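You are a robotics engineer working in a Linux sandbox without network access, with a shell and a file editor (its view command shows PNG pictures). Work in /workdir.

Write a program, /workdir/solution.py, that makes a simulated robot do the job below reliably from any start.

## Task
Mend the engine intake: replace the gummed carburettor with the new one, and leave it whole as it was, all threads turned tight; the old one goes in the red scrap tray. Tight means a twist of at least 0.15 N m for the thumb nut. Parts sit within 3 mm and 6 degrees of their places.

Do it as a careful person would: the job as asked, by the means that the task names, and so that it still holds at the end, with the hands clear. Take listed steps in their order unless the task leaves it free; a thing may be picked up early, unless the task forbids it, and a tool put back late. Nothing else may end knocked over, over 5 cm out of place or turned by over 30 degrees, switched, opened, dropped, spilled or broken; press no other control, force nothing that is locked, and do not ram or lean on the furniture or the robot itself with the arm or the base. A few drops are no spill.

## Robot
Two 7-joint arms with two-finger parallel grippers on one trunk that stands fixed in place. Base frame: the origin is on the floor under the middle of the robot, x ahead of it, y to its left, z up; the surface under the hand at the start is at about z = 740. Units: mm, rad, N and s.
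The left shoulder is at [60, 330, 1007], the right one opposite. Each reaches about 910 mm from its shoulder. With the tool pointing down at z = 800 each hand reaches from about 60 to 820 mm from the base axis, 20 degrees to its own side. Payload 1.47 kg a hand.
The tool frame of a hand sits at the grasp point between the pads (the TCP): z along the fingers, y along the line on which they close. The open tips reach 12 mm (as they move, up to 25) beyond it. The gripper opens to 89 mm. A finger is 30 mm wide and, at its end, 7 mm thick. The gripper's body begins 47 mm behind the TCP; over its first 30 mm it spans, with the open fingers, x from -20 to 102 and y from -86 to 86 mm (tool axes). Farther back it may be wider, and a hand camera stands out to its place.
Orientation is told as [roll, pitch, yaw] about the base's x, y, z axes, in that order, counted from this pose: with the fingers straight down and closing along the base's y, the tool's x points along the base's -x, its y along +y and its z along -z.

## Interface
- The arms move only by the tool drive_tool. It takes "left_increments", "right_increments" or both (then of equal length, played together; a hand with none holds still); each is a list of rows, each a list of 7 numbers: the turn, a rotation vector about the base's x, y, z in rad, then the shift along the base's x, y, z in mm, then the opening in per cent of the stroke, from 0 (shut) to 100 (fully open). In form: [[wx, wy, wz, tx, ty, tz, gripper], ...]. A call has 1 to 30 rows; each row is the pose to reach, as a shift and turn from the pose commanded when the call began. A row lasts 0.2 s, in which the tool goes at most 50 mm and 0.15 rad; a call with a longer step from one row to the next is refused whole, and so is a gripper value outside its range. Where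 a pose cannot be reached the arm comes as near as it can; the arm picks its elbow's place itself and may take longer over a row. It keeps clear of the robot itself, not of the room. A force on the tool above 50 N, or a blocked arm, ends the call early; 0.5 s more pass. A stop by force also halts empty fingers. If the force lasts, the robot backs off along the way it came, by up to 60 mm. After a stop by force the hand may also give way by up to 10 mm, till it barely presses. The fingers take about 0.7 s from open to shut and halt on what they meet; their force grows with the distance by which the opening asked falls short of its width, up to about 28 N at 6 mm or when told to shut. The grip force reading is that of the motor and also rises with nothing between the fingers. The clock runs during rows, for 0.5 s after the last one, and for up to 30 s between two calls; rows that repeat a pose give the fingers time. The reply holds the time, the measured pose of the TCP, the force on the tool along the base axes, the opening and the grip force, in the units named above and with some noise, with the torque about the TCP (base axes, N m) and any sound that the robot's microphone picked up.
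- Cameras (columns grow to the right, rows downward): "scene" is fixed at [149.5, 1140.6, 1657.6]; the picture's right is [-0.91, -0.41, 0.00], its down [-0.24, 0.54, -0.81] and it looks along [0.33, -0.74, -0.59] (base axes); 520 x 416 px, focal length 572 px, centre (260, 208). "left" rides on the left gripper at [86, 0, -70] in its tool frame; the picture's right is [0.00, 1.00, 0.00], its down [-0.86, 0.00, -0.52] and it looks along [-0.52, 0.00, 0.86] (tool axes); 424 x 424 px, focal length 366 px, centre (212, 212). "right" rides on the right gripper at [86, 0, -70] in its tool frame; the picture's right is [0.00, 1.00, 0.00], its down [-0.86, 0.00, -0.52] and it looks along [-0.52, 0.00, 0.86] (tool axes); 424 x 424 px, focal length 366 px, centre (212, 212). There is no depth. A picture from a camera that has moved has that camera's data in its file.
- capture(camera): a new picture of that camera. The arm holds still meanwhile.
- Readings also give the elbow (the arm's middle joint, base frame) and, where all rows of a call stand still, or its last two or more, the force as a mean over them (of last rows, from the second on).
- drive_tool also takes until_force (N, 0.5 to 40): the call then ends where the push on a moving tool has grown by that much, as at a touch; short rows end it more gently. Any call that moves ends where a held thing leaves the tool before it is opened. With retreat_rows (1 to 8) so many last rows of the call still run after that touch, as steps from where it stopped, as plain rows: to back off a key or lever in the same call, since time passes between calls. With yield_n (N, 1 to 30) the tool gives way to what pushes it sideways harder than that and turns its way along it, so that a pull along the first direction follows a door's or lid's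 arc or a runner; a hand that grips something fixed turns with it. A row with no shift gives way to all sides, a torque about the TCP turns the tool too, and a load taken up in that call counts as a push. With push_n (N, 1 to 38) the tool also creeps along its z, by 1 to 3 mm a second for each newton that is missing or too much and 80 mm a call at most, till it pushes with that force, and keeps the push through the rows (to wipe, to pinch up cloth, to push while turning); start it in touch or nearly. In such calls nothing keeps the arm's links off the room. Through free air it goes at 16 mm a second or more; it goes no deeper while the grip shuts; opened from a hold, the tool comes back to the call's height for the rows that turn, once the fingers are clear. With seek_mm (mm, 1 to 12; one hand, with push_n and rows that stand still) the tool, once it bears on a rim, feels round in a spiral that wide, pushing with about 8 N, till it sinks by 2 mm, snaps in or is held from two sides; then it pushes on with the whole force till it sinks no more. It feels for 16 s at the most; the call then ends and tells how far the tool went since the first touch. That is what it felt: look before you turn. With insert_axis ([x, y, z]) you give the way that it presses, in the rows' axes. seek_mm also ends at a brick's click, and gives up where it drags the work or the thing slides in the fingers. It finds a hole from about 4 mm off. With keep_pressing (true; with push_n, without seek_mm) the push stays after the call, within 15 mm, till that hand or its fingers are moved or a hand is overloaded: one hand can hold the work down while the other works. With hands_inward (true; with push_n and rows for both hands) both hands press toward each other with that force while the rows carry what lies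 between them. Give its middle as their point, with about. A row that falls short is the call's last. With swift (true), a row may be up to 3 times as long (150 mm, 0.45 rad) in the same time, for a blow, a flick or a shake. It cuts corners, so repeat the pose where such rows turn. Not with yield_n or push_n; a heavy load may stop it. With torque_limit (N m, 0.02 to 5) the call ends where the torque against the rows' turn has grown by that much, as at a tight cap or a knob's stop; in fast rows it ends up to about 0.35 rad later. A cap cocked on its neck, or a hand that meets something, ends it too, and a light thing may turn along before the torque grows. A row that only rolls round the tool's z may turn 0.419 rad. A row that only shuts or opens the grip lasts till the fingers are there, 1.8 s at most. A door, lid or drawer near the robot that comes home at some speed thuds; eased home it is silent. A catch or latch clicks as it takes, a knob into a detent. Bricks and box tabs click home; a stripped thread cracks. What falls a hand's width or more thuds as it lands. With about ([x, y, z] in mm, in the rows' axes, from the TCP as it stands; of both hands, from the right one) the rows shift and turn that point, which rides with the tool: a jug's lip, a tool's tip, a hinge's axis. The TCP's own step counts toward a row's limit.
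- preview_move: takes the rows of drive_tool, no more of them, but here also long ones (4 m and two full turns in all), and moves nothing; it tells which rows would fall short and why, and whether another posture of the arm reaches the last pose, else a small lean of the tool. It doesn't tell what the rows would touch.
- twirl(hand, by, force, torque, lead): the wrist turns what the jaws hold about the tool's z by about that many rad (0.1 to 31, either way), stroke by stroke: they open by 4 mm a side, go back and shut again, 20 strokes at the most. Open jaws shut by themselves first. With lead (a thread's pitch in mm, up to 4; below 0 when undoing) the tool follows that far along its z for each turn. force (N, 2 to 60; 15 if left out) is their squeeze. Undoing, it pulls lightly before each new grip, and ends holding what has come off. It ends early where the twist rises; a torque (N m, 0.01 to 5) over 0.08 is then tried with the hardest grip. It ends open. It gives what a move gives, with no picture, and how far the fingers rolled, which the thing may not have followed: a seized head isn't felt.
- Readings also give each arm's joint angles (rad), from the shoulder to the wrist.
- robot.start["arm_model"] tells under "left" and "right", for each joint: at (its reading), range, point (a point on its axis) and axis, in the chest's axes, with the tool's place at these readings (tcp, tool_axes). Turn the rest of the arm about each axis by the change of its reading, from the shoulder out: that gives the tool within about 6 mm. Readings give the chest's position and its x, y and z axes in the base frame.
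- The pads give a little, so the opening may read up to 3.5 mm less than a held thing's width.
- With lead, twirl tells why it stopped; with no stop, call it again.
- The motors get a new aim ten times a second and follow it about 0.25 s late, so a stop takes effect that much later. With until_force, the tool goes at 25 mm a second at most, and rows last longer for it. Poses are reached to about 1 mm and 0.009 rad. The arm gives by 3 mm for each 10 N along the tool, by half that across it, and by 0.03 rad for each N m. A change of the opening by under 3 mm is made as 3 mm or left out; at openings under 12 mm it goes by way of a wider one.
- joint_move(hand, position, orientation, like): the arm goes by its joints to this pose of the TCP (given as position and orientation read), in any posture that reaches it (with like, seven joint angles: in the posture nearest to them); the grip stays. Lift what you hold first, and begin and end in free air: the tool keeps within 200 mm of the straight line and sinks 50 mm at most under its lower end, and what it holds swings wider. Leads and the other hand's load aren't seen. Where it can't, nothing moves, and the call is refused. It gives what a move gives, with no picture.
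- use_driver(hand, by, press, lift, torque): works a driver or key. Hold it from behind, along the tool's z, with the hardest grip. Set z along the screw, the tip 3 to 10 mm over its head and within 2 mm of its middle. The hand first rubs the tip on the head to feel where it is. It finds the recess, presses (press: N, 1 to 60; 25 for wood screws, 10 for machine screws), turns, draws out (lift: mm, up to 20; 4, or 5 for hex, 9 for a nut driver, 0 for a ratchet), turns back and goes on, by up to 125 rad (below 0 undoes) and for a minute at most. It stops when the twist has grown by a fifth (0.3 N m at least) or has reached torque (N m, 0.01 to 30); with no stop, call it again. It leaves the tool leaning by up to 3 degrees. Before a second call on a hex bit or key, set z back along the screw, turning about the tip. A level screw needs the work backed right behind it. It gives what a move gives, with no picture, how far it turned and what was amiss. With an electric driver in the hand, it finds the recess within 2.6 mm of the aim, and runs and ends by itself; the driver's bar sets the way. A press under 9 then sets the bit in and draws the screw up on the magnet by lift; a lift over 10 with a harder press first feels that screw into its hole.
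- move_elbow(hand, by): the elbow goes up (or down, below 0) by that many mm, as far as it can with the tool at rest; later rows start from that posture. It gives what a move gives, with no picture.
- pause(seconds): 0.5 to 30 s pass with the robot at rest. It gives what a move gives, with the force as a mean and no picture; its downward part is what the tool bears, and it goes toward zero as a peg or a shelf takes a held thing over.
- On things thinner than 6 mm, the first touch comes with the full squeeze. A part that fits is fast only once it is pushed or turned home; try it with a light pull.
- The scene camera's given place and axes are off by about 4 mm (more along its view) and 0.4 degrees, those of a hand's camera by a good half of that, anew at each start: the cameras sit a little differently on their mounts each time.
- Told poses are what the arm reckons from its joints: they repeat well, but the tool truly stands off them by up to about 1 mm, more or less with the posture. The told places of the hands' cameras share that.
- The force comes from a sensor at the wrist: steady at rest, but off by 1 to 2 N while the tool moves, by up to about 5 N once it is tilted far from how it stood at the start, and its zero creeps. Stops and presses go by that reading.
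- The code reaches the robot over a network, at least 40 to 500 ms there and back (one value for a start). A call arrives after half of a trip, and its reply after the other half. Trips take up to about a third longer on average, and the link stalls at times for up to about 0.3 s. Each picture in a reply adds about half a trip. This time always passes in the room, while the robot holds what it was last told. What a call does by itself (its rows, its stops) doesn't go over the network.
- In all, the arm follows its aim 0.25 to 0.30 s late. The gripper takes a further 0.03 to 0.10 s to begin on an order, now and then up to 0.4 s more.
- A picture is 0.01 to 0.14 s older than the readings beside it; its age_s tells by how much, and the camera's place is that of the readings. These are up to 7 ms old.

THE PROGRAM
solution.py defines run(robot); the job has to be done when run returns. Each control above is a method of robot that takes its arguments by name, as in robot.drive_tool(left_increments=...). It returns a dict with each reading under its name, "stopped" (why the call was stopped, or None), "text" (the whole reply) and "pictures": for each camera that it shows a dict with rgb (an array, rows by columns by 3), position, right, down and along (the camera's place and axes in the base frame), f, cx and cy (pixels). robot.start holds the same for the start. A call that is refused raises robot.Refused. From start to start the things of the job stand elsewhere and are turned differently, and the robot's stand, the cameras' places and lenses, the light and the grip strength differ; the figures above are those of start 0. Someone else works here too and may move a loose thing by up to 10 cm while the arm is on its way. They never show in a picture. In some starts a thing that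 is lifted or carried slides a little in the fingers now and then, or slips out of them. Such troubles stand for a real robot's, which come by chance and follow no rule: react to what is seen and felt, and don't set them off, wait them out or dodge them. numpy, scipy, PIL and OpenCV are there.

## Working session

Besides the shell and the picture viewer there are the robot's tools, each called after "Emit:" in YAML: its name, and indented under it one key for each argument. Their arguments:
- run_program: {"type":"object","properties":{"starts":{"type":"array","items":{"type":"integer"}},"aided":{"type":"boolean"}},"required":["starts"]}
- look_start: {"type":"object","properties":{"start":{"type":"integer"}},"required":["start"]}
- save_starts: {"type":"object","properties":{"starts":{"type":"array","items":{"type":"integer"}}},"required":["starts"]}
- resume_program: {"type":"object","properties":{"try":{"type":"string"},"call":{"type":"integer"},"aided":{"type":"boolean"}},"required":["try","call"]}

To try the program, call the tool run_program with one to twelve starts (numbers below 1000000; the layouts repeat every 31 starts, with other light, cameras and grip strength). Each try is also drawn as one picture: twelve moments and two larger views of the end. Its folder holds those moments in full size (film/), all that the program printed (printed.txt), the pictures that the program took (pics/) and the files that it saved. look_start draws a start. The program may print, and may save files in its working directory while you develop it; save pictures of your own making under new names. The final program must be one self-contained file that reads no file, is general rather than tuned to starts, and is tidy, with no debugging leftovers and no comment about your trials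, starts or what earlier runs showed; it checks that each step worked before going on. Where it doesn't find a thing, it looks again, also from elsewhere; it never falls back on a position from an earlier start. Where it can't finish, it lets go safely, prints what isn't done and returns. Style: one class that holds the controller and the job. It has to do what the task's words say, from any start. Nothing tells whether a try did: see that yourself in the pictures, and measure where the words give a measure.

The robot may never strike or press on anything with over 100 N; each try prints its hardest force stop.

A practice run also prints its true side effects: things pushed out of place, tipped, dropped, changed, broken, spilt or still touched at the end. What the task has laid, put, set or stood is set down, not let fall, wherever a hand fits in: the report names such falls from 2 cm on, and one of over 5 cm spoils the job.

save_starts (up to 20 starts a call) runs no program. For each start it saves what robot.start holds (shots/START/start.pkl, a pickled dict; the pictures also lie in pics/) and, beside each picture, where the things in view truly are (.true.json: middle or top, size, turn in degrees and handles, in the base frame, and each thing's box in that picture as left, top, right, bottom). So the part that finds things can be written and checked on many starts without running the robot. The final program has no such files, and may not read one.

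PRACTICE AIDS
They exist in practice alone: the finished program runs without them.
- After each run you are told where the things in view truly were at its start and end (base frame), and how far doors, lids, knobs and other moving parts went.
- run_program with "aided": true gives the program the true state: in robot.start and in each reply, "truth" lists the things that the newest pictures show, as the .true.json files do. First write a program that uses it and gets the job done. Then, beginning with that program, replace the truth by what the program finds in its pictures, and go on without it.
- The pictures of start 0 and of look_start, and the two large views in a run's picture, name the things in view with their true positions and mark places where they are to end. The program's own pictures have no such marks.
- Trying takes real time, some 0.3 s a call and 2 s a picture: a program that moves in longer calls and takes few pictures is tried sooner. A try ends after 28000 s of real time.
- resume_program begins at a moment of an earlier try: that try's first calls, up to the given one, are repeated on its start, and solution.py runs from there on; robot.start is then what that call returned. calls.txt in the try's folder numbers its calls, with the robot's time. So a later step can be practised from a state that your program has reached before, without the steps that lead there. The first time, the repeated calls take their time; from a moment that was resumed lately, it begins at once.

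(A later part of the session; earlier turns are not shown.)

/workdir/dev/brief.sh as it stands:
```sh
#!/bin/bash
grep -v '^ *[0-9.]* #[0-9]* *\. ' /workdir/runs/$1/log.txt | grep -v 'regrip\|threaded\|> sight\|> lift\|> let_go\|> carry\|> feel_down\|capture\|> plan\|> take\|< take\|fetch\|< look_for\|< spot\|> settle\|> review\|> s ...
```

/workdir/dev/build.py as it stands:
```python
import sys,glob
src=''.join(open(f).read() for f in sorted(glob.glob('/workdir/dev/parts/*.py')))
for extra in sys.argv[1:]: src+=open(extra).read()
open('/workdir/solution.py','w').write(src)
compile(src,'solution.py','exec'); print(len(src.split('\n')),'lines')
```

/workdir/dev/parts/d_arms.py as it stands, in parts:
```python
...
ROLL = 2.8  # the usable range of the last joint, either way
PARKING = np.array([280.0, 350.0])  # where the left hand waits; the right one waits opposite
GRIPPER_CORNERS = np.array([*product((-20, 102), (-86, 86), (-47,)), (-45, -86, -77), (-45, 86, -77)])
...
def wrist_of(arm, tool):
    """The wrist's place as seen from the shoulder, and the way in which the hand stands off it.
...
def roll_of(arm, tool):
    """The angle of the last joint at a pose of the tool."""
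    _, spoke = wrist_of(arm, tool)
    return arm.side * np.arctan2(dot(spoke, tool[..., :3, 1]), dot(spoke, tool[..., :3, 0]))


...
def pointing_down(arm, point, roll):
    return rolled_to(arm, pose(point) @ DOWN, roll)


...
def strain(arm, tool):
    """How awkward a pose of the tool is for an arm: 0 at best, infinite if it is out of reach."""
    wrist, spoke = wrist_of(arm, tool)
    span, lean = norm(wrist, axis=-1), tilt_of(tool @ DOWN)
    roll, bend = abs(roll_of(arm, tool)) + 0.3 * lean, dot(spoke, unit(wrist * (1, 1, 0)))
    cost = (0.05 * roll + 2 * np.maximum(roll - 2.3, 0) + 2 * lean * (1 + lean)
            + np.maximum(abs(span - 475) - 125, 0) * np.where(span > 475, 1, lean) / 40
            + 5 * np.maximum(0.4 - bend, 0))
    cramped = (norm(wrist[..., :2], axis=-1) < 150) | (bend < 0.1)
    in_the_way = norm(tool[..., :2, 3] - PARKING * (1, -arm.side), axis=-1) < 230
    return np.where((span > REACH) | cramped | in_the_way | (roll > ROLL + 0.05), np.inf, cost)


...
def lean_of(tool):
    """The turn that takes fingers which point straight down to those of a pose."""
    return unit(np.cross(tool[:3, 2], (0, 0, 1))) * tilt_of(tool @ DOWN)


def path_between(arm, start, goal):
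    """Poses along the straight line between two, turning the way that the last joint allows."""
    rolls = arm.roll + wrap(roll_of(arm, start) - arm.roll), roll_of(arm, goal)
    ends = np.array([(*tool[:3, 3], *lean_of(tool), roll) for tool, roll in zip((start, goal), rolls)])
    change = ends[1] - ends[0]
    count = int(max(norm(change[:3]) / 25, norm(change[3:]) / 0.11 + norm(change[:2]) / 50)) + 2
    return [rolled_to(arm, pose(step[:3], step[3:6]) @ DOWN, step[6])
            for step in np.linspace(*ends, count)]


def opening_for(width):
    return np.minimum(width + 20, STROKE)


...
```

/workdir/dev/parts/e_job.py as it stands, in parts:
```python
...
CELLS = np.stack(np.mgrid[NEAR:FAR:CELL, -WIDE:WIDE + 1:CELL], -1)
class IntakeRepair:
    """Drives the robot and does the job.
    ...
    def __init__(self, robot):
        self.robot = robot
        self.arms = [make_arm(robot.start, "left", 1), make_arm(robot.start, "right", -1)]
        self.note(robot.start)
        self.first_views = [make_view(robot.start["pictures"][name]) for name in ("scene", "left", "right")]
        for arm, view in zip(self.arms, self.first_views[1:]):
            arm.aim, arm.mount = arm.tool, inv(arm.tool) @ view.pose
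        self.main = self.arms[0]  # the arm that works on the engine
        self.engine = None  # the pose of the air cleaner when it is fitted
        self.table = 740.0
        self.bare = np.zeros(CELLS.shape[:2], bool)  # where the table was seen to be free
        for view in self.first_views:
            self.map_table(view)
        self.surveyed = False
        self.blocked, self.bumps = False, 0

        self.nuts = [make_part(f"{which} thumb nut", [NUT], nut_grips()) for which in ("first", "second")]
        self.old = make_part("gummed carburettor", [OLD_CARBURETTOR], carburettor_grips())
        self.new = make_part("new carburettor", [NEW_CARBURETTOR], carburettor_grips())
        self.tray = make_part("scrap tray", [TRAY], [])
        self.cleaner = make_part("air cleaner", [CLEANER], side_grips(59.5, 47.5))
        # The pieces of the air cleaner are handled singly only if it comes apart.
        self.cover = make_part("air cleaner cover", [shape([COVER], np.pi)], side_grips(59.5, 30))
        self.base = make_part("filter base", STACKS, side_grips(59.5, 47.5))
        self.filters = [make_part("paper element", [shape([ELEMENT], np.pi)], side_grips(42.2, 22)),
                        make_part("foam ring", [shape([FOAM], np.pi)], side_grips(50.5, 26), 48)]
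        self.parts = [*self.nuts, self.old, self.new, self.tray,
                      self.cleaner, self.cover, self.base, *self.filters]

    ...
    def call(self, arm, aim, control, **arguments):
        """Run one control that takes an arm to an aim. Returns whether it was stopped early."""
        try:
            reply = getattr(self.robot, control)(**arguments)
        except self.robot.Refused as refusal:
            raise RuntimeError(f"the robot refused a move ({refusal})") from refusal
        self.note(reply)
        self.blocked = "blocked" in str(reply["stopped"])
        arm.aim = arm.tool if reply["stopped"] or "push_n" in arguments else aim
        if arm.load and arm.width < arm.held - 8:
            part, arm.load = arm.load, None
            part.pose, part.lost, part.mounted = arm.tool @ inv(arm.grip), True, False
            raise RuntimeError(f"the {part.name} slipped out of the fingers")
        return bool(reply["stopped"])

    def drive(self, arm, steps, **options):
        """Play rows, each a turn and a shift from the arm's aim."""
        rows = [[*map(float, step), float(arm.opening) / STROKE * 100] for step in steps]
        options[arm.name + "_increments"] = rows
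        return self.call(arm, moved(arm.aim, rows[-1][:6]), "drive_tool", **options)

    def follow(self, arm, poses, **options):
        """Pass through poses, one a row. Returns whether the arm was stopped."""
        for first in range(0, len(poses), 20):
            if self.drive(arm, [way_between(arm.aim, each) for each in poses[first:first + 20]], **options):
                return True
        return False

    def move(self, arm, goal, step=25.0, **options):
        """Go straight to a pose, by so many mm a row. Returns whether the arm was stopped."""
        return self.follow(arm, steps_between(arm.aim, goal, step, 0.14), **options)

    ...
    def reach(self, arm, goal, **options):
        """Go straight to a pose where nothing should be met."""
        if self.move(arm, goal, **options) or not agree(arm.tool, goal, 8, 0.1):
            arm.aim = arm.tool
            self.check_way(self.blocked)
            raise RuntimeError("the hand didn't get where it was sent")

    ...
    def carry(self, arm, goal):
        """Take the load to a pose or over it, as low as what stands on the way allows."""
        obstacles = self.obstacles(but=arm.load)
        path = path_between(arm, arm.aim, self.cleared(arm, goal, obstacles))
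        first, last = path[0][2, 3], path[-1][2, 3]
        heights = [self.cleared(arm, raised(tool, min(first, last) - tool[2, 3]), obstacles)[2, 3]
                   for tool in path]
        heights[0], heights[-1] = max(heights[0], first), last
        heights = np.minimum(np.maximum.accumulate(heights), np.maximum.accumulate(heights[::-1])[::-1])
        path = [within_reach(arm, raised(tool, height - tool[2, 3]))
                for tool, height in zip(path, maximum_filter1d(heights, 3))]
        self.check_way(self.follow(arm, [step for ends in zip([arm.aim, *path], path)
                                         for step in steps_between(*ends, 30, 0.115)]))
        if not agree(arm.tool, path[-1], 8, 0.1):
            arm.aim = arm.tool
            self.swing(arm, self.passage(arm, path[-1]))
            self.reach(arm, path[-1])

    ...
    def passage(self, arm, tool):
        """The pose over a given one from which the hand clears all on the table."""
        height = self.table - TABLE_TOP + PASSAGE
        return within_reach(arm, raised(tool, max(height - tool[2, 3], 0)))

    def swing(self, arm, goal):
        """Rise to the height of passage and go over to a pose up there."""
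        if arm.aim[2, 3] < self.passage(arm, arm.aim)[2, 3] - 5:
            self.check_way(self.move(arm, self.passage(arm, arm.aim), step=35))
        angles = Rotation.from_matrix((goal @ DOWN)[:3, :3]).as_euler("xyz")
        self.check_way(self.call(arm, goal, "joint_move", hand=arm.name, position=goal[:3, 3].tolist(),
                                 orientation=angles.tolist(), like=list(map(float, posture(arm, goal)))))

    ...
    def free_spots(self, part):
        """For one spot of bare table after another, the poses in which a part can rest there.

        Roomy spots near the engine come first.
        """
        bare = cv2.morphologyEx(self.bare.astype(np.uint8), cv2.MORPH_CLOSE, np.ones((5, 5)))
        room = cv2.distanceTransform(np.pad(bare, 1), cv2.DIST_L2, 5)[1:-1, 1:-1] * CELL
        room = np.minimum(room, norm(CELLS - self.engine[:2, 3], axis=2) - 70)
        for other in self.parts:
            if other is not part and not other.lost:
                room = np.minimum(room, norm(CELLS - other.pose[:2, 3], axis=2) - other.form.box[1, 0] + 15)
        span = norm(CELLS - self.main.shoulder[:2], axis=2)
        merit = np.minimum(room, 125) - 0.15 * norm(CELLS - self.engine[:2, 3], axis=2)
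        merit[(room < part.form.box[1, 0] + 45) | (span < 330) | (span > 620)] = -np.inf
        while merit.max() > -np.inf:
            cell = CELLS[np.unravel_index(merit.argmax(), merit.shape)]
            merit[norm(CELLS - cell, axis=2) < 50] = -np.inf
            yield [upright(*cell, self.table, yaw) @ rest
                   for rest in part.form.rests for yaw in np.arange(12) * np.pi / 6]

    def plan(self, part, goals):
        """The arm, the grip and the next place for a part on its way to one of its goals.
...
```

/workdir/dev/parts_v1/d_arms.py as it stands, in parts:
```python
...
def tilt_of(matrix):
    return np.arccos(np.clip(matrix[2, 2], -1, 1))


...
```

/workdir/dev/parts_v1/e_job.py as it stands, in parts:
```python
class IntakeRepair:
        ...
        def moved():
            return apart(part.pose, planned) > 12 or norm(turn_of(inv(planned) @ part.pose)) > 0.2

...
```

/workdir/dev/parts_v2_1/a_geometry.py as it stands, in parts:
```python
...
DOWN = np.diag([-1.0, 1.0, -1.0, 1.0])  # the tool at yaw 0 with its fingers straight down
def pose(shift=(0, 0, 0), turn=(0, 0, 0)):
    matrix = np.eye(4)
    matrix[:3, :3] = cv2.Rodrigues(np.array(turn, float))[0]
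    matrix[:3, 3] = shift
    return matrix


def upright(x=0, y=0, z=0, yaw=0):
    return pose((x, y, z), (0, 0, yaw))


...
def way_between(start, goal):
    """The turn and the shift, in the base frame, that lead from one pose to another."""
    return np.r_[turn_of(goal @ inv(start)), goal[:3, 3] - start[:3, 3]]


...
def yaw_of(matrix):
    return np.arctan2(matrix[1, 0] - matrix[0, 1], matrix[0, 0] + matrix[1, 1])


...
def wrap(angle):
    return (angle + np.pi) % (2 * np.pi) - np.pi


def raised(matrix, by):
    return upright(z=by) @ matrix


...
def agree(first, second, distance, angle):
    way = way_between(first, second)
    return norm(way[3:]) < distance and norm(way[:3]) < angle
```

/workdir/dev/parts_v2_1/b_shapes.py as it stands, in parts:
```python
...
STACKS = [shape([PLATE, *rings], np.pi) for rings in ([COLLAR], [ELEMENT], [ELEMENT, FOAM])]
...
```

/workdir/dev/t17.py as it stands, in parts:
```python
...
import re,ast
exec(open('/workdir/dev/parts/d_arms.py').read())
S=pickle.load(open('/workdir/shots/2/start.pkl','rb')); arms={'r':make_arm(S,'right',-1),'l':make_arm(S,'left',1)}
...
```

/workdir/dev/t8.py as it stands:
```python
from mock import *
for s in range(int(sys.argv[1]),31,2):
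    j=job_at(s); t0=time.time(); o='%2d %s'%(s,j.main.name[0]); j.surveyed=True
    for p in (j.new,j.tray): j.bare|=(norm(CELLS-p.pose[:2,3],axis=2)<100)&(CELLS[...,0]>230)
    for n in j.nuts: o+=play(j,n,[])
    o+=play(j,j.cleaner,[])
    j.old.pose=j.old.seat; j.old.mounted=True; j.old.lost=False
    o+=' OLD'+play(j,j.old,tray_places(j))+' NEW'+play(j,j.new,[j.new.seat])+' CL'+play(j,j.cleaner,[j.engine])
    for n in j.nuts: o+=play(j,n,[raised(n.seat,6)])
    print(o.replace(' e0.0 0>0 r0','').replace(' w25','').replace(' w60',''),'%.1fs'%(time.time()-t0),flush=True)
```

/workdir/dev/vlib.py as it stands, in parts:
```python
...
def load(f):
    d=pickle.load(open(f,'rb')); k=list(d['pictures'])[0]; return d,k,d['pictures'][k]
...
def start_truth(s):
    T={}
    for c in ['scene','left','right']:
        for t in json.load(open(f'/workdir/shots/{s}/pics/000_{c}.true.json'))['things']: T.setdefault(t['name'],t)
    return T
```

```bash
cd /workdir; awk '/> fit_new/{c++} c>=1' runs/024_start34/log.txt | cut -c1-330 | head -90
```

```text
 430.8 #215 > fit_new
 430.8 #215  > mount new carburettor
 430.8 #215   > fetch new carburettor [(680.1 270.3 866.2 y90.0 t0.0)]
 430.8 #215    > take new carburettor [(680.1 270.3 866.2 y90.0 t0.0)]
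 430.8 #215     > plan new carburettor [(680.1 270.3 866.2 y90.0 t0.0)]
 430.8 #215     < plan [left,grip(5.7 -7.1 -19.0 y18.9 t45.0) w70 e6.0,(630.0 520.0 790.2 y120.0 t0.0)] 2.3s
 437.1 #216     . drive r 4  [645.4, -128.7, 1039.8] [0.002, -0.004, 2.674] F [0.6, 0.3, -0.8] T 0.01 w 88.7 q 0.007 0.801 
 440.9 #217     . joint r 0  [279.8, -349.9, 1140.2] [0.004, 0.0, -1.503] F [0.2, 0.2, -0.2] T 0.0 w 88.7 q -0.019 -1.709 
 444.5 #218     . joint l 0  [860.1, 111.5, 1041.0] [-0.004, 0.789, -3.039] F [0.3, 0.2, -0.2] T 0.01 w 88.7 q -0.265 0.562 
 447.1 #219     . drive l 9  [865.6, 109.7, 840.0] [-0.002, 0.789, -3.039] F [0.1, 0.3, 0.1] T 0.01 w 88.7 q -0.347 0.742 
 448.3 #220     . pause l 0  [865.3, 110.1, 838.3] [-0.004, 0.787, -3.039] F [0.1, -0.1, -0.2] T 0.05 w 88.7 q -0.346 0.74 
 448.3 #221     capture left 17
 448.3 #221     > sight new carburettor view (869.7 102.2 790.2 y167.2 t0.0) 25
 448.3 #221      ~ cand new carburettor (869.2 102.0 790.2 y167.0 t0.0)0.73/0 (869.2 101.9 739.9 y-166.0 t180.0)0.53/0 (869.2 102.0 791.2 y139.7 t0.0)0.28/0 (864.2 104.8 738.3 y180.0 t180.0)0.26/0 0.6s
 448.3 #221     < sight True (869.2 102.0 790.2 y167.0 t0.0) 
 448.3 #221     > grasp left new carburettor (865.3 110.2 771.2 y-174.1 t135.0)
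 450.4 #222      . drive l 1  [865.3, 110.1, 838.3] [-0.004, 0.787, -3.039] F [0.1, -0.1, 0.0] T 0.06 w 88.7 q -0.346 0.74 
 453.9 #223      . drive l 3 {'until_force': 5} [865.0, 109.8, 770.6] [-0.004, 0.787, -3.039] F [0.2, -0.3, -0.2] T 0.08 w 88.7 q -0.377 0.798 
 455.9 #224      . drive l 1  [864.9, 110.0, 770.4] [-0.004, 0.787, -3.039] F [0.1, 0.0, -0.3] T 0.05 w 71.3 q -0.377 0.796 
 457.2 #225      . pause l 0  [864.9, 110.0, 770.4] [-0.004, 0.787, -3.039] F [-0.2, 0.1, -0.3] T 0.03 w 71.3 q -0.377 0.796 
 457.2 #225      > lift left
 459.0 #226       . drive l 2 {'until_force': 12} [865.4, 109.9, 795.3] [-0.002, 0.786, -3.039] F [0.1, 0.0, -2.2] T 0.03 w 71.3 q -0.365 0.773 
 459.0 #226    < take [left,(630.0 520.0 790.2 y120.0 t0.0)]
 459.0 #226    > set_down left (630.0 520.0 790.2 y120.0 t0.0)
 459.0 #226     > carry left (632.9 528.6 790.4 y139.4 t134.9)
 464.1 #227      . drive l 20  [818.4, 193.8, 914.1] [-0.731, 0.145, 1.676] F [0.4, 0.1, -2.1] T 0.02 w 71.3 q 0.22 -0.679 
 469.0 #228      . drive l 20  [790.0, 246.2, 969.7] [0.145, -0.719, -0.379] F [0.2, 0.5, -2.2] T -0.02 w 71.3 q 0.791 -2.761 
 471.6 #229      . drive l 20  [779.5, 264.7, 963.7] [0.45, -0.588, -0.913] F [0.0, 0.1, -2.3] T 0.03 w 71.3 q 1.403 -3.061 ['left hand out of reach, approached as far as the arm can: row 5 (row 5: joint 7 at its end (1 is at the shoulder); short by 4.0 mm and 0.07 rad)']
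 473.4 #230      . drive l 20  [778.8, 265.3, 964.4] [0.45, -0.59, -0.913] F [0.1, -0.2, -2.1] T 0.05 w 71.3 q 1.405 -3.061 ['left hand out of reach, approached as far as the arm can: row 1 (row 1: joint 7 at its end (1 is at the shoulder); short by 12.0 mm and 0.105 rad)']
 474.4 #231      . drive l 3  [779.3, 265.2, 967.9] [0.45, -0.59, -0.913] F [0.5, -0.1, -2.0] T 0.02 w 71.3 q 1.438 -3.067 ['left hand out of reach, approached as far as the arm can: row 1 (row 1: joint 7 at its end (1 is at the shoulder); short by 22.0 mm and 0.0 rad)']
 477.2 #232      . joint l 0  [665.7, 202.0, 931.8] [0.119, 0.243, 0.449] F [-0.3, -2.8, -2.7] T -0.07 w 67.9 q 0.606 -2.346 ['stopped (left hand): the force on the tool passed its limit at 55 N (the readings are from after the stop); the commanded pose is now the measured one']
 477.2 #232      !! carry the arm was stopped on its way
 477.2 #232     !! set_down the arm was stopped on its way
 477.2 #232    !! fetch the arm was stopped on its way
 477.2 #232   !! mount the arm was stopped on its way
 477.2 #232  !! fit_new the arm was stopped on its way
 477.2 #232 > recover
 477.2 #232  > put_aside left
 477.2 #232   > set_down left (660.0 480.0 790.2 y90.0 t0.0)
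 477.2 #232    > carry left (666.8 486.0 790.4 y109.4 t134.9)
 482.6 #233     . drive l 20  [667.0, 404.0, 845.0] [-0.152, 0.51, 1.449] F [-0.1, 0.2, -2.1] T 0.0 w 67.9 q 0.59 -2.021 
 484.8 #234     . drive l 6  [668.9, 490.3, 791.4] [0.012, 0.792, 1.918] F [-0.4, -0.2, 3.2] T -0.04 w 67.9 q 0.572 -1.953 
 484.8 #234    > feel_down left (666.8 486.0 770.4 y109.4 t134.9) 3
 486.0 #235     . drive l 1 {'until_force': 6} [668.6, 490.8, 791.0] [0.014, 0.792, 1.92] F [0.1, 0.4, -0.1] T 0.0 w 67.9 q 0.571 -1.951 ["stopped in row 1 (left hand): the force on the tool changed by as much as was asked; the commanded pose now lies on the row's line, as far along as the tool got"]
 486.0 #235    < feel_down 20.60
 486.0 #235    > let_go left
 487.2 #236     . drive l 1  [667.6, 489.9, 791.1] [0.014, 0.792, 1.918] F [0.1, 0.0, -0.5] T -0.02 w 88.7 q 0.572 -1.953 
 488.6 #237     . drive l 3  [667.8, 489.5, 860.2] [0.015, 0.782, 1.915] F [-0.3, 0.4, -0.6] T 0.01 w 88.7 q 0.595 -1.883 
 489.8 #238    . pause l 0  [668.1, 489.6, 860.6] [0.014, 0.784, 1.913] F [-0.2, 0.4, -0.5] T 0.01 w 88.7 q 0.595 -1.883 
 489.8 #239    capture left 18
 489.8 #239    > sight new carburettor view (662.0 484.9 811.0 y90.4 t0.8) 25
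 489.8 #239     ~ cand new carburettor (650.0 488.0 790.6 y85.5 t0.0)0.77/0 (649.9 488.0 740.4 y0.0 t180.0)0.51/0 (649.7 488.0 740.2 y-135.0 t180.0)0.33/0 (655.0 485.1 740.3 y0.0 t180.0)0.23/0 0.7s
 489.8 #239    < sight True (650.0 488.0 790.2 y85.5 t0.0) 
 489.8 #239 > fit_new
 489.8 #239  > mount new carburettor
 489.8 #239   > fetch new carburettor [(680.1 270.3 866.2 y90.0 t0.0)]
 489.8 #239    > take new carburettor [(680.1 270.3 866.2 y90.0 t0.0)]
 489.8 #239     > plan new carburettor [(680.1 270.3 866.2 y90.0 t0.0)]
 489.8 #239     < plan [left,grip(0.0 0.0 8.9 y90.0 t0.0) w72 e0.0,(680.1 270.3 866.2 y90.0 t0.0)] 0.0s
 493.0 #240     . drive l 6  [667.6, 489.8, 1039.5] [0.016, 0.782, 1.913] F [-0.1, 0.4, -1.2] T -0.01 w 88.7 q 0.634 -1.67 
 495.2 #241     . joint l 0  [654.8, 481.7, 1017.4] [0.168, 0.084, 2.784] F [0.0, 0.2, -0.7] T 0.0 w 88.7 q 0.157 -0.663 ['the left forearm leant on something, up to 15 N', 'stopped (left hand): the arm was blocked; the commanded pose is now the measured one']
 495.2 #241     > distrust new carburettor grip(0.0 0.0 8.9 y90.0 t0.0) w72 e0.0
 495.2 #241     !! take the arm was stopped on its way
 495.2 #241    !! fetch the arm was stopped on its way
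 495.2 #241   !! mount the arm was stopped on its way
 495.2 #241  !! fit_new the arm was stopped on its way
 495.2 #241 > recover
 495.2 #241  > let_go left
 496.4 #242   . drive l 1  [655.0, 481.6, 1017.7] [0.168, 0.086, 2.782] F [0.2, 0.2, -0.3] T -0.01 w 88.7 q 0.157 -0.665 ['the left forearm leant on something, up to 5 N']
 497.4 #243   . drive l 1  [655.0, 482.4, 1040.6] [0.168, 0.086, 2.784] F [-0.2, 0.4, -0.3] T 0.0 w 88.7 q 0.157 -0.653 ['the left forearm leant on something, up to 6 N']
 497.4 #243 > fit_new
 497.4 #243  > mount new carburettor
 497.4 #243   > fetch new carburettor [(680.1 270.3 866.2 y90.0 t0.0)]
 497.4 #243    > take new carburettor [(680.1 270.3 866.2 y90.0 t0.0)]
 497.4 #243     > plan new carburettor [(680.1 270.3 866.2 y90.0 t0.0)]
 497.4 #243     < plan [left,grip(0.0 0.0 8.9 y90.0 t0.0) w72 e1.0,(680.1 270.3 866.2 y90.0 t0.0)] 0.0s
 498.9 #244     . joint l 0  [652.4, 481.2, 1030.2] [0.066, 0.002, 2.979] F [0.3, 0.2, -0.2] T 0.0 w 88.7 q 0.086 -0.417 ['the left forearm leant on something, up to 28 N', 'stopped (left hand): the arm was blocked; the commanded pose is now the measured one']
 498.9 #244     > distrust new carburettor grip(0.0 0.0 8.9 y90.0 t0.0) w72 e1.0
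 498.9 #244     !! take the arm was stopped on its way
 498.9 #244    !! fetch the arm was stopped on its way
 498.9 #244   !! mount the arm was stopped on its way
 498.9 #244  !! fit_new the arm was stopped on its way
 498.9 #244 > withdraw
 498.9 #244  > let_go left
 500.0 #245   . drive l 1  [652.4, 481.2, 1030.2] [0.066, 0.002, 2.979] F [0.2, 0.1, -0.2] T 0.0 w 88.7 q 0.087 -0.419 ['the left forearm leant on something, up to 13 N']
 501.1 #246   . drive l 1  [652.1, 482.1, 1041.2] [0.064, 0.003, 2.981] F [-0.3, 0.5, -0.5] T 0.0 w 88.7 q 0.086 -0.417 ['the left forearm leant on something, up to 13 N']
 502.2 #247  . joint l 0  [649.5, 475.4, 1041.7] [0.071, -0.003, 2.946] F [0.4, -0.1, -0.8] T 0.0 w 88.7 q 0.094 -0.442 ['the left forearm leant on something, up to 39 N', 'stopped (left hand): the arm was blocked; the commanded pose is now the measured one']
```

View /workdir/runs/024_start34/film.png

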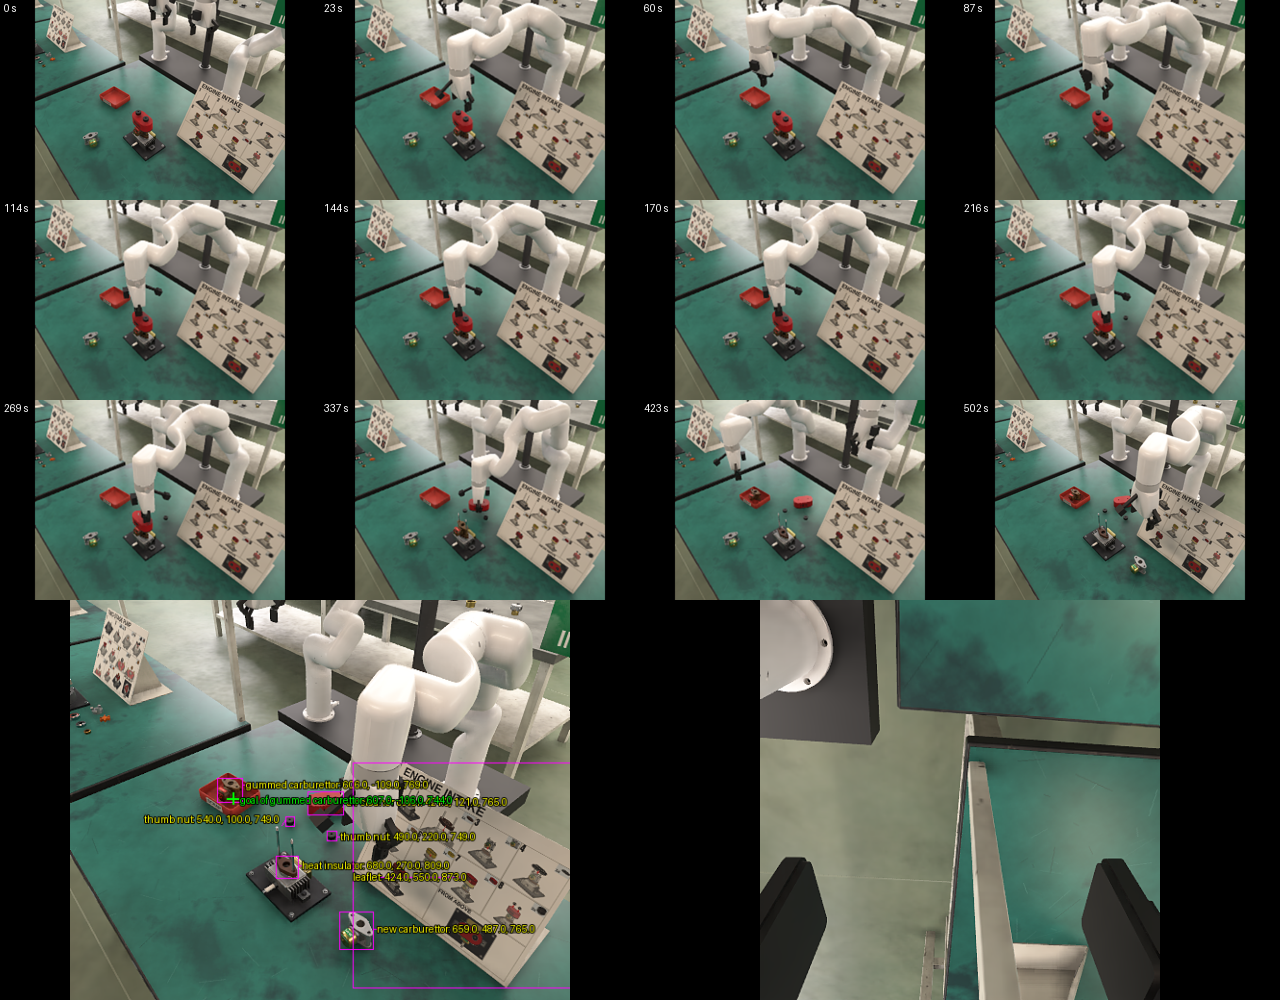

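```bash
cd /workdir; ls runs/024_start34/film runs/024_start34/pics | tr '\n' ' '; python3 - <<'E'
import cv2,glob,json
a=cv2.imread(sorted(glob.glob('runs/024_start34/film/*'))[-1]); 
f=cv2.imread('runs/024_start34/film.png')[600:1000,70:570]
b=cv2.imread(sorted(glob.glob('runs/024_start34/film/*'))[8])
import numpy as np
cv2.imwrite('view/a.png',cv2.resize(np.hstack([a[:,70:570],b[:,70:570]]),None,fx=1.6,fy=1.6,interpolation=cv2.INTER_CUBIC))
print(json.load(open('runs/024_start34/pics/000_scene.json')))
E
grep -n "leant" runs/0*/log.txt | grep -v "022_start3\|024_start34" | cut -c1-260 | head
```

```text
runs/024_start34/film: 00_0s.png 01_23s.png 02_60s.png 03_87s.png 04_114s.png 05_144s.png 06_170s.png 07_216s.png 08_269s.png 09_337s.png 10_423s.png 11_502s.png  runs/024_start34/pics: 000_left.json 000_left.png 000_right.json 000_right.png 000_scene.json 000_scene.png 007_left.json 007_left.png 011_left.json 011_left.png 018_left.json 018_left.png 024_left.json 024_left.png 037_left.json 037_left.png 045_right.json 045_right.png 121_left.json 121_left.png 189_left.json 189_left.png 195_left.json 195_left.png 209_left.json 209_left.png 214_left.json 214_left.png 221_right.json 221_right.png 228_left.json 228_left.png 242_left.json 242_left.png 249_right.json 249_right.png 254_right.json 254_right.png 261_left.json 261_left.png 280_left.json 280_left.png {'position': [1079.6, 839.0, 1583.7], 'right': [-0.7547, 0.6561, 0.0], 'down': [0.4176, 0.4804, -0.7712], 'along': [-0.506, -0.5821, -0.6366], 'f': 455.6, 'cx': 260.0, 'cy': 208.0, 'age_s': 0.018}
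runs/019_start0/log.txt:77: 313.8 #65 . drive l 13  [442.2, -70.3, 830.1] [-0.063, 1.089, 0.707] F [-0.7, -0.4, -2.1] T 0.05 w 71.4 q 0.237 -2.391 ['the left wrist leant on something, up to 29 N']
runs/019_start0/log.txt:78: 314.9 #66 . pause l 0  [442.3, -70.3, 829.8] [-0.065, 1.087, 0.705] F [-1.0, -0.3, -2.0] T 0.08 w 71.4 q 0.237 -2.391 ['the left wrist leant on something, up to 31 N', 'hardest press of base, trunk or arm so far: 31 N']
runs/019_start0/log.txt:79: 316.0 #67 . pause l 0  [442.3, -70.3, 829.8] [-0.065, 1.087, 0.705] F [-0.9, -0.3, -2.1] T 0.08 w 71.4 q 0.237 -2.391 ['the left wrist leant on something, up to 30 N', 'hardest press of base, trunk or arm so far: 31 N']
runs/019_start0/log.txt:83: 317.4 #69  . drive l 1 {'until_force': 6} [444.1, -72.1, 827.4] [-0.094, 1.08, 0.674] F [-0.2, 0.5, -3.2] T 0.09 w 71.4 q 0.243 -2.402 ['the left wrist leant on something, up to 59 N', 'hardest press of base, trunk or arm so far: 48
runs/019_start0/log.txt:85: 318.5 #70 . drive l 1  [445.6, -71.4, 827.3] [-0.096, 1.079, 0.672] F [-0.9, -0.5, -0.1] T 0.05 w 84.7 q 0.241 -2.4 ['the left wrist leant on something, up to 11 N', 'hardest press of base, trunk or arm so far: 48 N']
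runs/019_start0/log.txt:86: 319.8 #71 . drive l 3  [468.7, -47.6, 846.4] [-0.09, 1.079, 0.677] F [-0.8, -0.4, -0.1] T 0.05 w 84.7 q 0.227 -2.377 ['the left wrist leant on something, up to 24 N', 'hardest press of base, trunk or arm so far: 48 N', 'stopped in r
```

View /workdir/view/a.png

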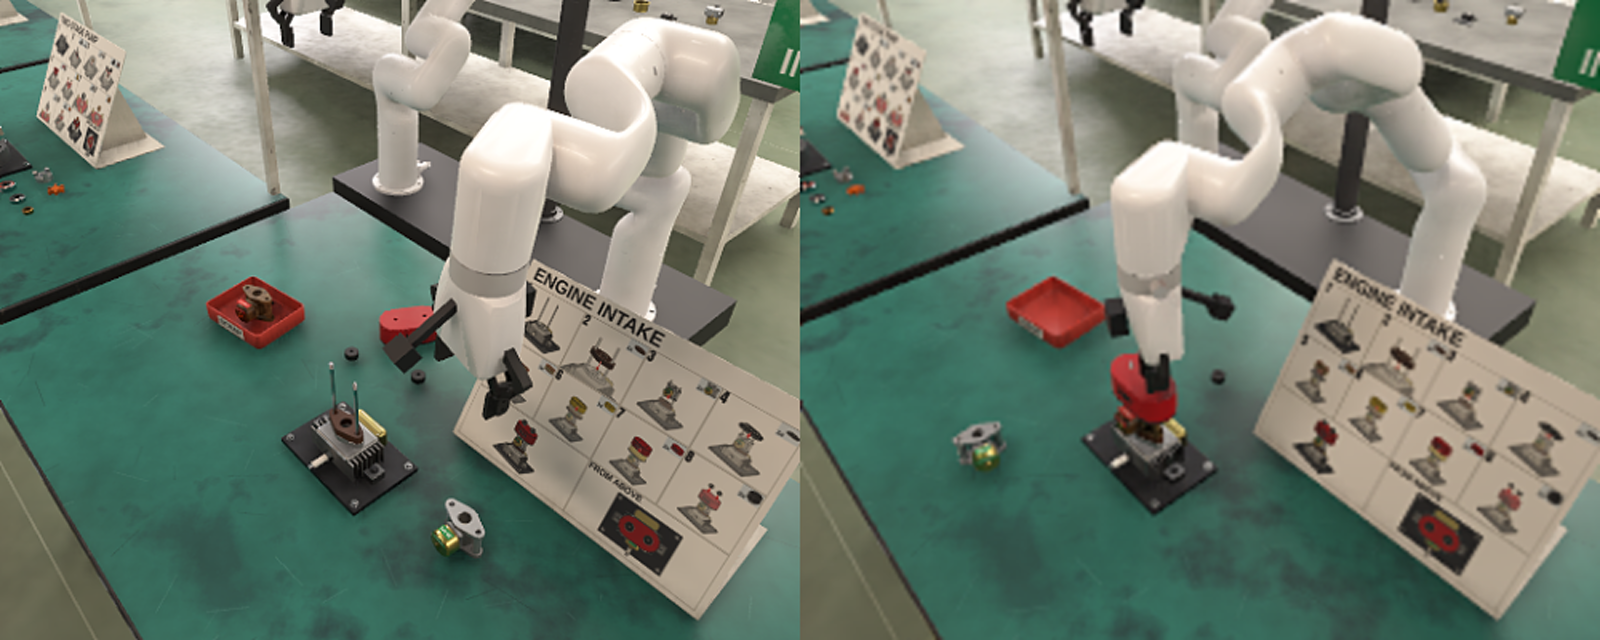

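```bash
cd /workdir/dev; python3 - <<'E'
import vlib,numpy as np
for s in range(31):
    t=vlib.start_truth(s); c=lambda n:(t[n].get('centre') or t[n].get('top'))[:2] if n in t else None
    print(s,'eng',c('air cleaner cover'),'new',c('new carburettor'),'tray',c('red scrap tray'),'leaf',c('leaflet'),t.get('leaflet',{}).get('yaw'))
E
cd ..; grep -n "missed" -B22 runs/024_start11/log.txt | head -40 | cut -c1-200
```

```text
0 eng [620.0, 130.0] new [550.0, 299.0] tray [651.0, 446.0] leaf None None
1 eng [670.0, -220.0] new [745.0, -101.0] tray [642.0, 172.0] leaf None None
2 eng [570.0, -120.0] new [446.0, -95.0] tray [687.0, 135.0] leaf None None
3 eng [680.0, 270.0] new [872.0, 111.0] tray [607.0, -106.0] leaf [424.0, 550.0] 92.0
4 eng [670.0, -120.0] new [715.0, 77.0] tray [723.0, 243.0] leaf None None
5 eng [670.0, -120.0] new [639.0, 71.0] tray [650.0, 280.0] leaf None None
6 eng [670.0, -120.0] new [565.0, -26.0] tray [549.0, 182.0] leaf None None
7 eng [670.0, -120.0] new [755.0, 88.0] tray [577.0, 124.0] leaf None None
8 eng [570.0, 80.0] new [675.0, 215.0] tray [439.0, 452.0] leaf None None
9 eng [570.0, -20.0] new [596.0, 174.0] tray [529.0, 368.0] leaf None None
10 eng [620.0, -170.0] new [723.0, -4.0] tray [517.0, 138.0] leaf None None
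11 eng [670.0, -220.0] new [775.0, 13.0] tray [620.0, 161.0] leaf None None
12 eng [570.0, -120.0] new [641.0, 26.0] tray [638.0, 269.0] leaf None None
13 eng [670.0, -120.0] new [707.0, 9.0] tray [509.0, 72.0] leaf None None
14 eng [570.0, -120.0] new [640.0, 40.0] tray [432.0, 254.0] leaf None None
15 eng [570.0, -20.0] new [469.0, 44.0] tray [596.0, 325.0] leaf None None
16 eng [670.0, -120.0] new [568.0, -76.0] tray [583.0, 193.0] leaf None None
17 eng [570.0, -20.0] new [512.0, 127.0] tray [495.0, 355.0] leaf None None
18 eng [570.0, -20.0] new [535.0, 108.0] tray [510.0, 265.0] leaf None None
19 eng [570.0, 80.0] new [597.0, 258.0] tray [592.0, 453.0] leaf None None
20 eng [570.0, 80.0] new [709.0, 229.0] tray [436.0, 361.0] leaf None None
21 eng [620.0, 130.0] new [516.0, 247.0] tray [747.0, 377.0] leaf None None
22 eng [570.0, 180.0] new [540.0, 357.0] tray [429.0, 523.0] leaf None None
23 eng [570.0, -120.0] new [443.0, -37.0] tray [540.0, 117.0] leaf None None
24 eng [620.0, -70.0] new [700.0, 103.0] tray [543.0, 302.0] leaf None None
25 eng [620.0, 130.0] new [781.0, 246.0] tray [590.0, 480.0] leaf None None
26 eng [570.0, 80.0] new [471.0, 105.0] tray [364.0, 320.0] leaf None None
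27 eng [570.0, -20.0] new [582.0, 137.0] tray [509.0, 300.0] leaf None None
28 eng [620.0, -70.0] new [499.0, 97.0] tray [627.0, 282.0] leaf None None
29 eng [670.0, -120.0] new [806.0, -20.0] tray [711.0, 158.0] leaf None None
30 eng [620.0, -70.0] new [628.0, 73.0] tray [684.0, 308.0] leaf None None
419- 425.1 #231    < sight True (622.0 170.5 795.1 y-57.3 t0.0) 
420- 425.1 #231   < look_for True
421- 425.1 #231 > fit_new
422- 425.1 #231  > mount new carburettor
423- 425.1 #231   > fetch new carburettor [(670.0 -219.6 867.1 y-90.2 t0.0)]
424- 425.1 #231    > take new carburettor [(670.0 -219.6 867.1 y-90.2 t0.0)]
425- 425.1 #231     > plan new carburettor [(670.0 -219.6 867.1 y-90.2 t0.0)]
426- 425.1 #231     < plan [right,grip(0.0 4.1 8.2 y90.0 t20.0) w72 e0.0,(490.0 -300.0 791.1 y180.0 t0.0)] 3.3s
427- 432.2 #232     . drive l 4  [635.7, 121.4, 1041.0] [-0.002, -0.002, 2.002] F [0.7, -0.9, 0.1] T -0.01 w 88.7 q 0.014 -0.787 
428- 434.7 #233     . joint l 0  [279.7, 349.8, 1141.1] [0.0, 0.0, 1.499] F [0.4, -1.0, 0.0] T -0.01 w 88.7 q -0.017 -1.712 
429- 437.9 #234     . joint r 0  [725.8, -8.9, 1041.4] [0.002, 0.351, -2.988] F [-0.4, 0.1, 0.4] T -0.02 w 88.7 q -0.059 0.337 
430- 440.5 #235     . drive r 9  [766.7, 10.9, 844.0] [0.003, 0.349, -2.99] F [-0.1, 1.0, 0.3] T -0.06 w 88.7 q -0.058 0.372 
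431- 441.6 #236     . pause r 0  [766.7, 11.1, 844.3] [0.002, 0.351, -2.99] F [-0.4, 0.8, 0.2] T -0.05 w 88.7 q -0.058 0.372 
432- 441.6 #237     capture right 19
433- 441.6 #237     > sight new carburettor view (770.2 11.5 791.1 y98.6 t0.0) 25
434- 441.6 #237      ~ cand new carburettor (766.1 12.3 791.0 y99.0 t0.0)0.63/0 (765.9 12.4 740.4 y-126.9 t180.0)0.26/0 (773.0 32.6 771.7 y-128.0 t90.0)0.20/0 (756.2 30.0 774.1 y157.8 t90.0)0.17/0 0.6
435- 441.6 #237     < sight True (766.1 12.3 791.1 y99.0 t0.0) 
436- 441.6 #237     > grasp right new carburettor (762.1 11.6 799.3 y-171.0 t160.0)
437- 443.4 #238      . drive r 1  [762.4, 11.6, 844.4] [0.003, 0.349, -2.981] F [-0.1, 0.5, 0.5] T -0.03 w 88.7 q -0.056 0.368 
438- 445.9 #239      . drive r 2 {'until_force': 5} [761.8, 11.2, 799.4] [0.003, 0.349, -2.981] F [0.0, 0.5, 0.5] T -0.03 w 88.7 q -0.059 0.379 
439- 447.4 #240      . drive r 1  [761.8, 11.3, 799.7] [0.001, 0.349, -2.981] F [-0.1, 0.6, 0.8] T -0.04 w 0.0 q -0.059 0.379 
440- 448.6 #241      . pause r 0  [761.8, 11.3, 799.7] [0.001, 0.349, -2.981] F [0.1, 0.5, 0.4] T -0.02 w 0.0 q -0.059 0.379 
441: 448.6 #241      !! grasp the fingers missed the new carburettor
442- 448.6 #241     > distrust new carburettor grip(0.0 4.1 8.2 y90.0 t20.0) w72 e0.0
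443: 448.6 #241     !! take the fingers missed the new carburettor
444: 448.6 #241    !! fetch the fingers missed the new carburettor
445: 448.6 #241   !! mount the fingers missed the new carburettor
446: 448.6 #241  !! fit_new the fingers missed the new carburettor
```

```bash
cd /workdir; grep -n "missed" -A32 runs/024_start11/log.txt | grep "< sight\|grasp\|< plan\| w [0-9.]* q" | tail -14 | cut -c1-170; dev/brief.sh 024_start7 130 | awk '{print}' | grep -c .; grep "> \(find_\|remove_\|scrap\|fit_\|screw\|inspect\|withdraw\)" runs/024_start7/log.txt | cut -c1-60
```

```text
457- 459.3 #244     . drive r 6  [724.2, -6.4, 1040.7] [0.002, 0.351, -2.981] F [-0.1, 0.5, 0.7] T -0.04 w 88.7 q -0.051 0.335 
458- 463.7 #245     . joint r 0  [724.1, -6.8, 1040.5] [0.005, -0.347, 0.152] F [0.0, 0.4, 0.7] T -0.03 w 88.7 q -0.019 -2.794 
459- 466.9 #246     . drive r 9  [762.5, 11.7, 844.3] [-0.002, -0.351, 0.155] F [0.0, 0.7, 0.3] T -0.05 w 88.7 q -0.051 -2.763 
460- 468.1 #247     . pause r 0  [762.5, 11.6, 844.5] [-0.002, -0.351, 0.154] F [-0.1, 0.6, 0.6] T -0.04 w 88.7 q -0.051 -2.763 
464- 468.1 #248     < sight False (766.1 12.3 791.1 y99.0 t0.0) 
466- 471.0 #249      . drive r 6  [724.3, -6.5, 1041.5] [-0.002, -0.351, 0.155] F [0.2, 1.0, 0.3] T -0.05 w 88.7 q -0.014 -2.789 
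467- 473.6 #250      . joint r 0  [279.8, -349.9, 1141.2] [0.002, 0.0, -1.499] F [-0.1, -0.2, 0.3] T -0.01 w 88.7 q -0.024 -1.705 
468- 479.1 #251      . joint l 0  [677.3, 137.9, 1041.1] [0.001, 0.002, -1.07] F [0.8, -0.5, 0.5] T -0.01 w 88.7 q -0.023 2.368 
469- 479.9 #252      . drive l 1  [677.3, 138.0, 1041.1] [0.001, 0.002, -1.07] F [0.9, -0.7, 0.7] T -0.01 w 88.7 q -0.023 2.368 
470- 481.1 #253      . pause l 0  [677.3, 138.0, 1041.1] [0.001, 0.002, -1.07] F [0.6, -0.7, 0.6] T -0.01 w 88.7 q -0.023 2.368 
475- 502.1 #255        . joint l 0  [279.7, 350.5, 1141.1] [0.0, 0.002, 1.501] F [0.4, -1.2, 0.2] T -0.01 w 88.7 q -0.021 -1.71 
476- 504.7 #256        . joint r 0  [649.0, -65.9, 1041.2] [0.0, -0.003, -0.253] F [-1.0, -0.2, 0.0] T -0.02 w 88.7 q 0.059 -2.45 
477- 506.7 #257        . drive r 6  [692.1, -46.6, 912.2] [-0.002, -0.002, -0.253] F [-0.1, -0.3, -0.4] T -0.01 w 88.7 q 0.07 -2.445 
478- 507.8 #258        . pause r 0  [692.3, -46.9, 912.9] [-0.002, -0.002, -0.253] F [-0.3, -0.5, -0.4] T -0.01 w 88.7 q 0.07 -2.445 
121
   0.0 #0 > find_engine
  41.7 #23 > find_loose_things
  82.3 #34 > remove_nuts
  82.3 #34  > remove_nut first thumb nut
 212.7 #95  > remove_nut second thumb nut
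 345.1 #155 > remove_cleaner
 392.4 #178 > scrap_old
 472.0 #213 > fit_new
 567.3 #252 > fit_cleaner
 613.1 #274 > screw_on first thumb nut
 752.8 #335 > screw_on second thumb nut
 908.0 #401 > inspect
 908.0 #401  > scrap_old
 942.4 #418 > withdraw
```

```bash
cd /workdir; python3 - <<'E'
p='/workdir/dev/parts/d_arms.py'; s=open(p).read()
a=s.index('def path_between'); b=s.index('def opening_for')
s=s[:a]+'''def leaned(tool, lean):
    return moved(tool, np.r_[lean, 0, 0, 0])


def path_between(arm, start, goal):
    """Poses along the straight line between two, turning the way that the last joint allows."""
    ends = []
    for tool, roll in ((start, arm.roll), (goal, roll_of(arm, goal))):
        roll += wrap(roll_of(arm, leaned(tool, -lean_of(tool))) - roll)
        ends.append(np.r_[tool[:3, 3], lean_of(tool), roll])
    change = ends[1] - ends[0]
    count = int(max(norm(change[:3]) / 25, norm(change[3:]) / 0.11 + norm(change[:2]) / 50)) + 2
    return [leaned(pointing_down(arm, step[:3], step[6]), step[3:6]) for step in np.linspace(*ends, count)]


'''+s[b:]
s=s.replace('''            + 5 * np.maximum(0.4 - bend, 0))''','''            + 5 * np.maximum(0.4 - bend, 0) + np.maximum(arm.side * tool[..., 1, 3] - INBOARD, 0) / 100)''')
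s=s.replace('''PARKING = ''','''INBOARD = 340.0  # up to here to either side, the elbow stays away from what stands next to the robot
PARKING = ''',1)
open(p,'w').write(s)
p='/workdir/dev/parts/e_job.py'; s=open(p).read()
s=s.replace('''        arm.aim = arm.tool if reply["stopped"] or "push_n" in arguments else aim
''','''        self.arrived = not reply["stopped"] and agree(arm.tool, aim, 8, 0.1)
        arm.aim = aim if self.arrived and "push_n" not in arguments else arm.tool
''')
s=s.replace("self.blocked, self.bumps = False, 0","self.arrived, self.blocked, self.bumps = True, False, 0")
s=s.replace('''        for first in range(0, len(poses), 20):
            if self.drive(arm, [way_between(arm.aim, each) for each in poses[first:first + 20]], **options):
                return True
        return False
''','''        for first in range(0, len(poses), 20):
            stopped = self.drive(arm, [way_between(arm.aim, each) for each in poses[first:][:20]], **options)
            if not self.arrived:
                return stopped
        return False
''')
s=s.replace('''        if self.move(arm, goal, **options) or not agree(arm.tool, goal, 8, 0.1):
            arm.aim = arm.tool
            self.check_way''','''        self.move(arm, goal, **options)
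        if not self.arrived:
            self.check_way''')
s=s.replace('''        if not agree(arm.tool, path[-1], 8, 0.1):
            arm.aim = arm.tool
            self.swing(''','''        if not self.arrived:
            self.reach(arm, self.passage(arm, arm.tool @ upright(yaw=0.1 * arm.side * arm.roll)))
            self.swing(''')
s=s.replace('''        merit[(room < part.form.box[1, 0] + 45) | (span < 330) | (span > 620)] = -np.inf
''','''        awkward = (span < 330) | (span > 620) | (abs(CELLS[..., 1]) > INBOARD)
        merit[awkward | (room < part.form.box[1, 0] + 45)] = -np.inf
''')
open(p,'w').write(s)
E
cat >> dev/mock.py <<'E'
import pickle as _pk
_FORMS={k:v for k,v in list(globals().items()) if isinstance(v,SimpleNamespace)}
_FORMS.update({'STACKS%d'%i:f for i,f in enumerate(STACKS)})
class _U(_pk.Unpickler):
    def persistent_load(s,k): return _FORMS[k]
def state(path):
    j=IntakeRepair.__new__(IntakeRepair); vars(j).update(_U(open('/workdir/runs/'+path,'rb')).load()); j.first_views=[]; return j
def fT(T,tool=False):
    if tool: T=T@DOWN
    return '(%.0f %.0f %.0f y%.0f t%.0f)'%(*T[:3,3],np.degrees(yaw_of(T)),np.degrees(tilt_of(T)))
E
cd dev; cat > t18.py <<'E'
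from mock import *
j=state('024_start34/state_215.pkl'); arm,g,goal=j.plan(j.new,[j.new.seat]); print(arm.name,fT(goal))
arm.load=j.new; arm.grip=g['pose']; arm.held=71; arm.aim=raised(j.new.pose@g['pose'],25); arm.roll=0.773
def follow(a,poses,**k):
    for T in poses[::3]: print(fT(T,1),'%.2f %.2f %.0f'%(roll_of(arm,T),norm(wrist_of(arm,T)[1]),norm(wrist_of(arm,T)[0])))
    j.arrived=True
j.follow=follow
j.carry(arm,raised(goal@g['pose'],20))
E
python3 t18.py
```

```text
left (630 90 790 y-150 t0)
(866 110 796 y-174 t45) 1.18 0.41 631
(817 107 791 y-165 t43) 1.50 0.49 603
(768 104 791 y-156 t42) 1.72 0.59 577
(719 100 791 y-148 t42) 1.90 0.69 554
(670 97 791 y-139 t43) 2.06 0.77 535
(622 93 791 y-131 t45) 2.21 0.85 520
```

```bash
cd /workdir; python3 dev/build.py dev/hook.py; cd dev; (timeout 900 python3 t8.py 0 > /tmp/a0.txt;  timeout 900 python3 t8.py 1 > /tmp/a1.txt) > /dev/null 2>&1 &
```

```text
1593 lines
```

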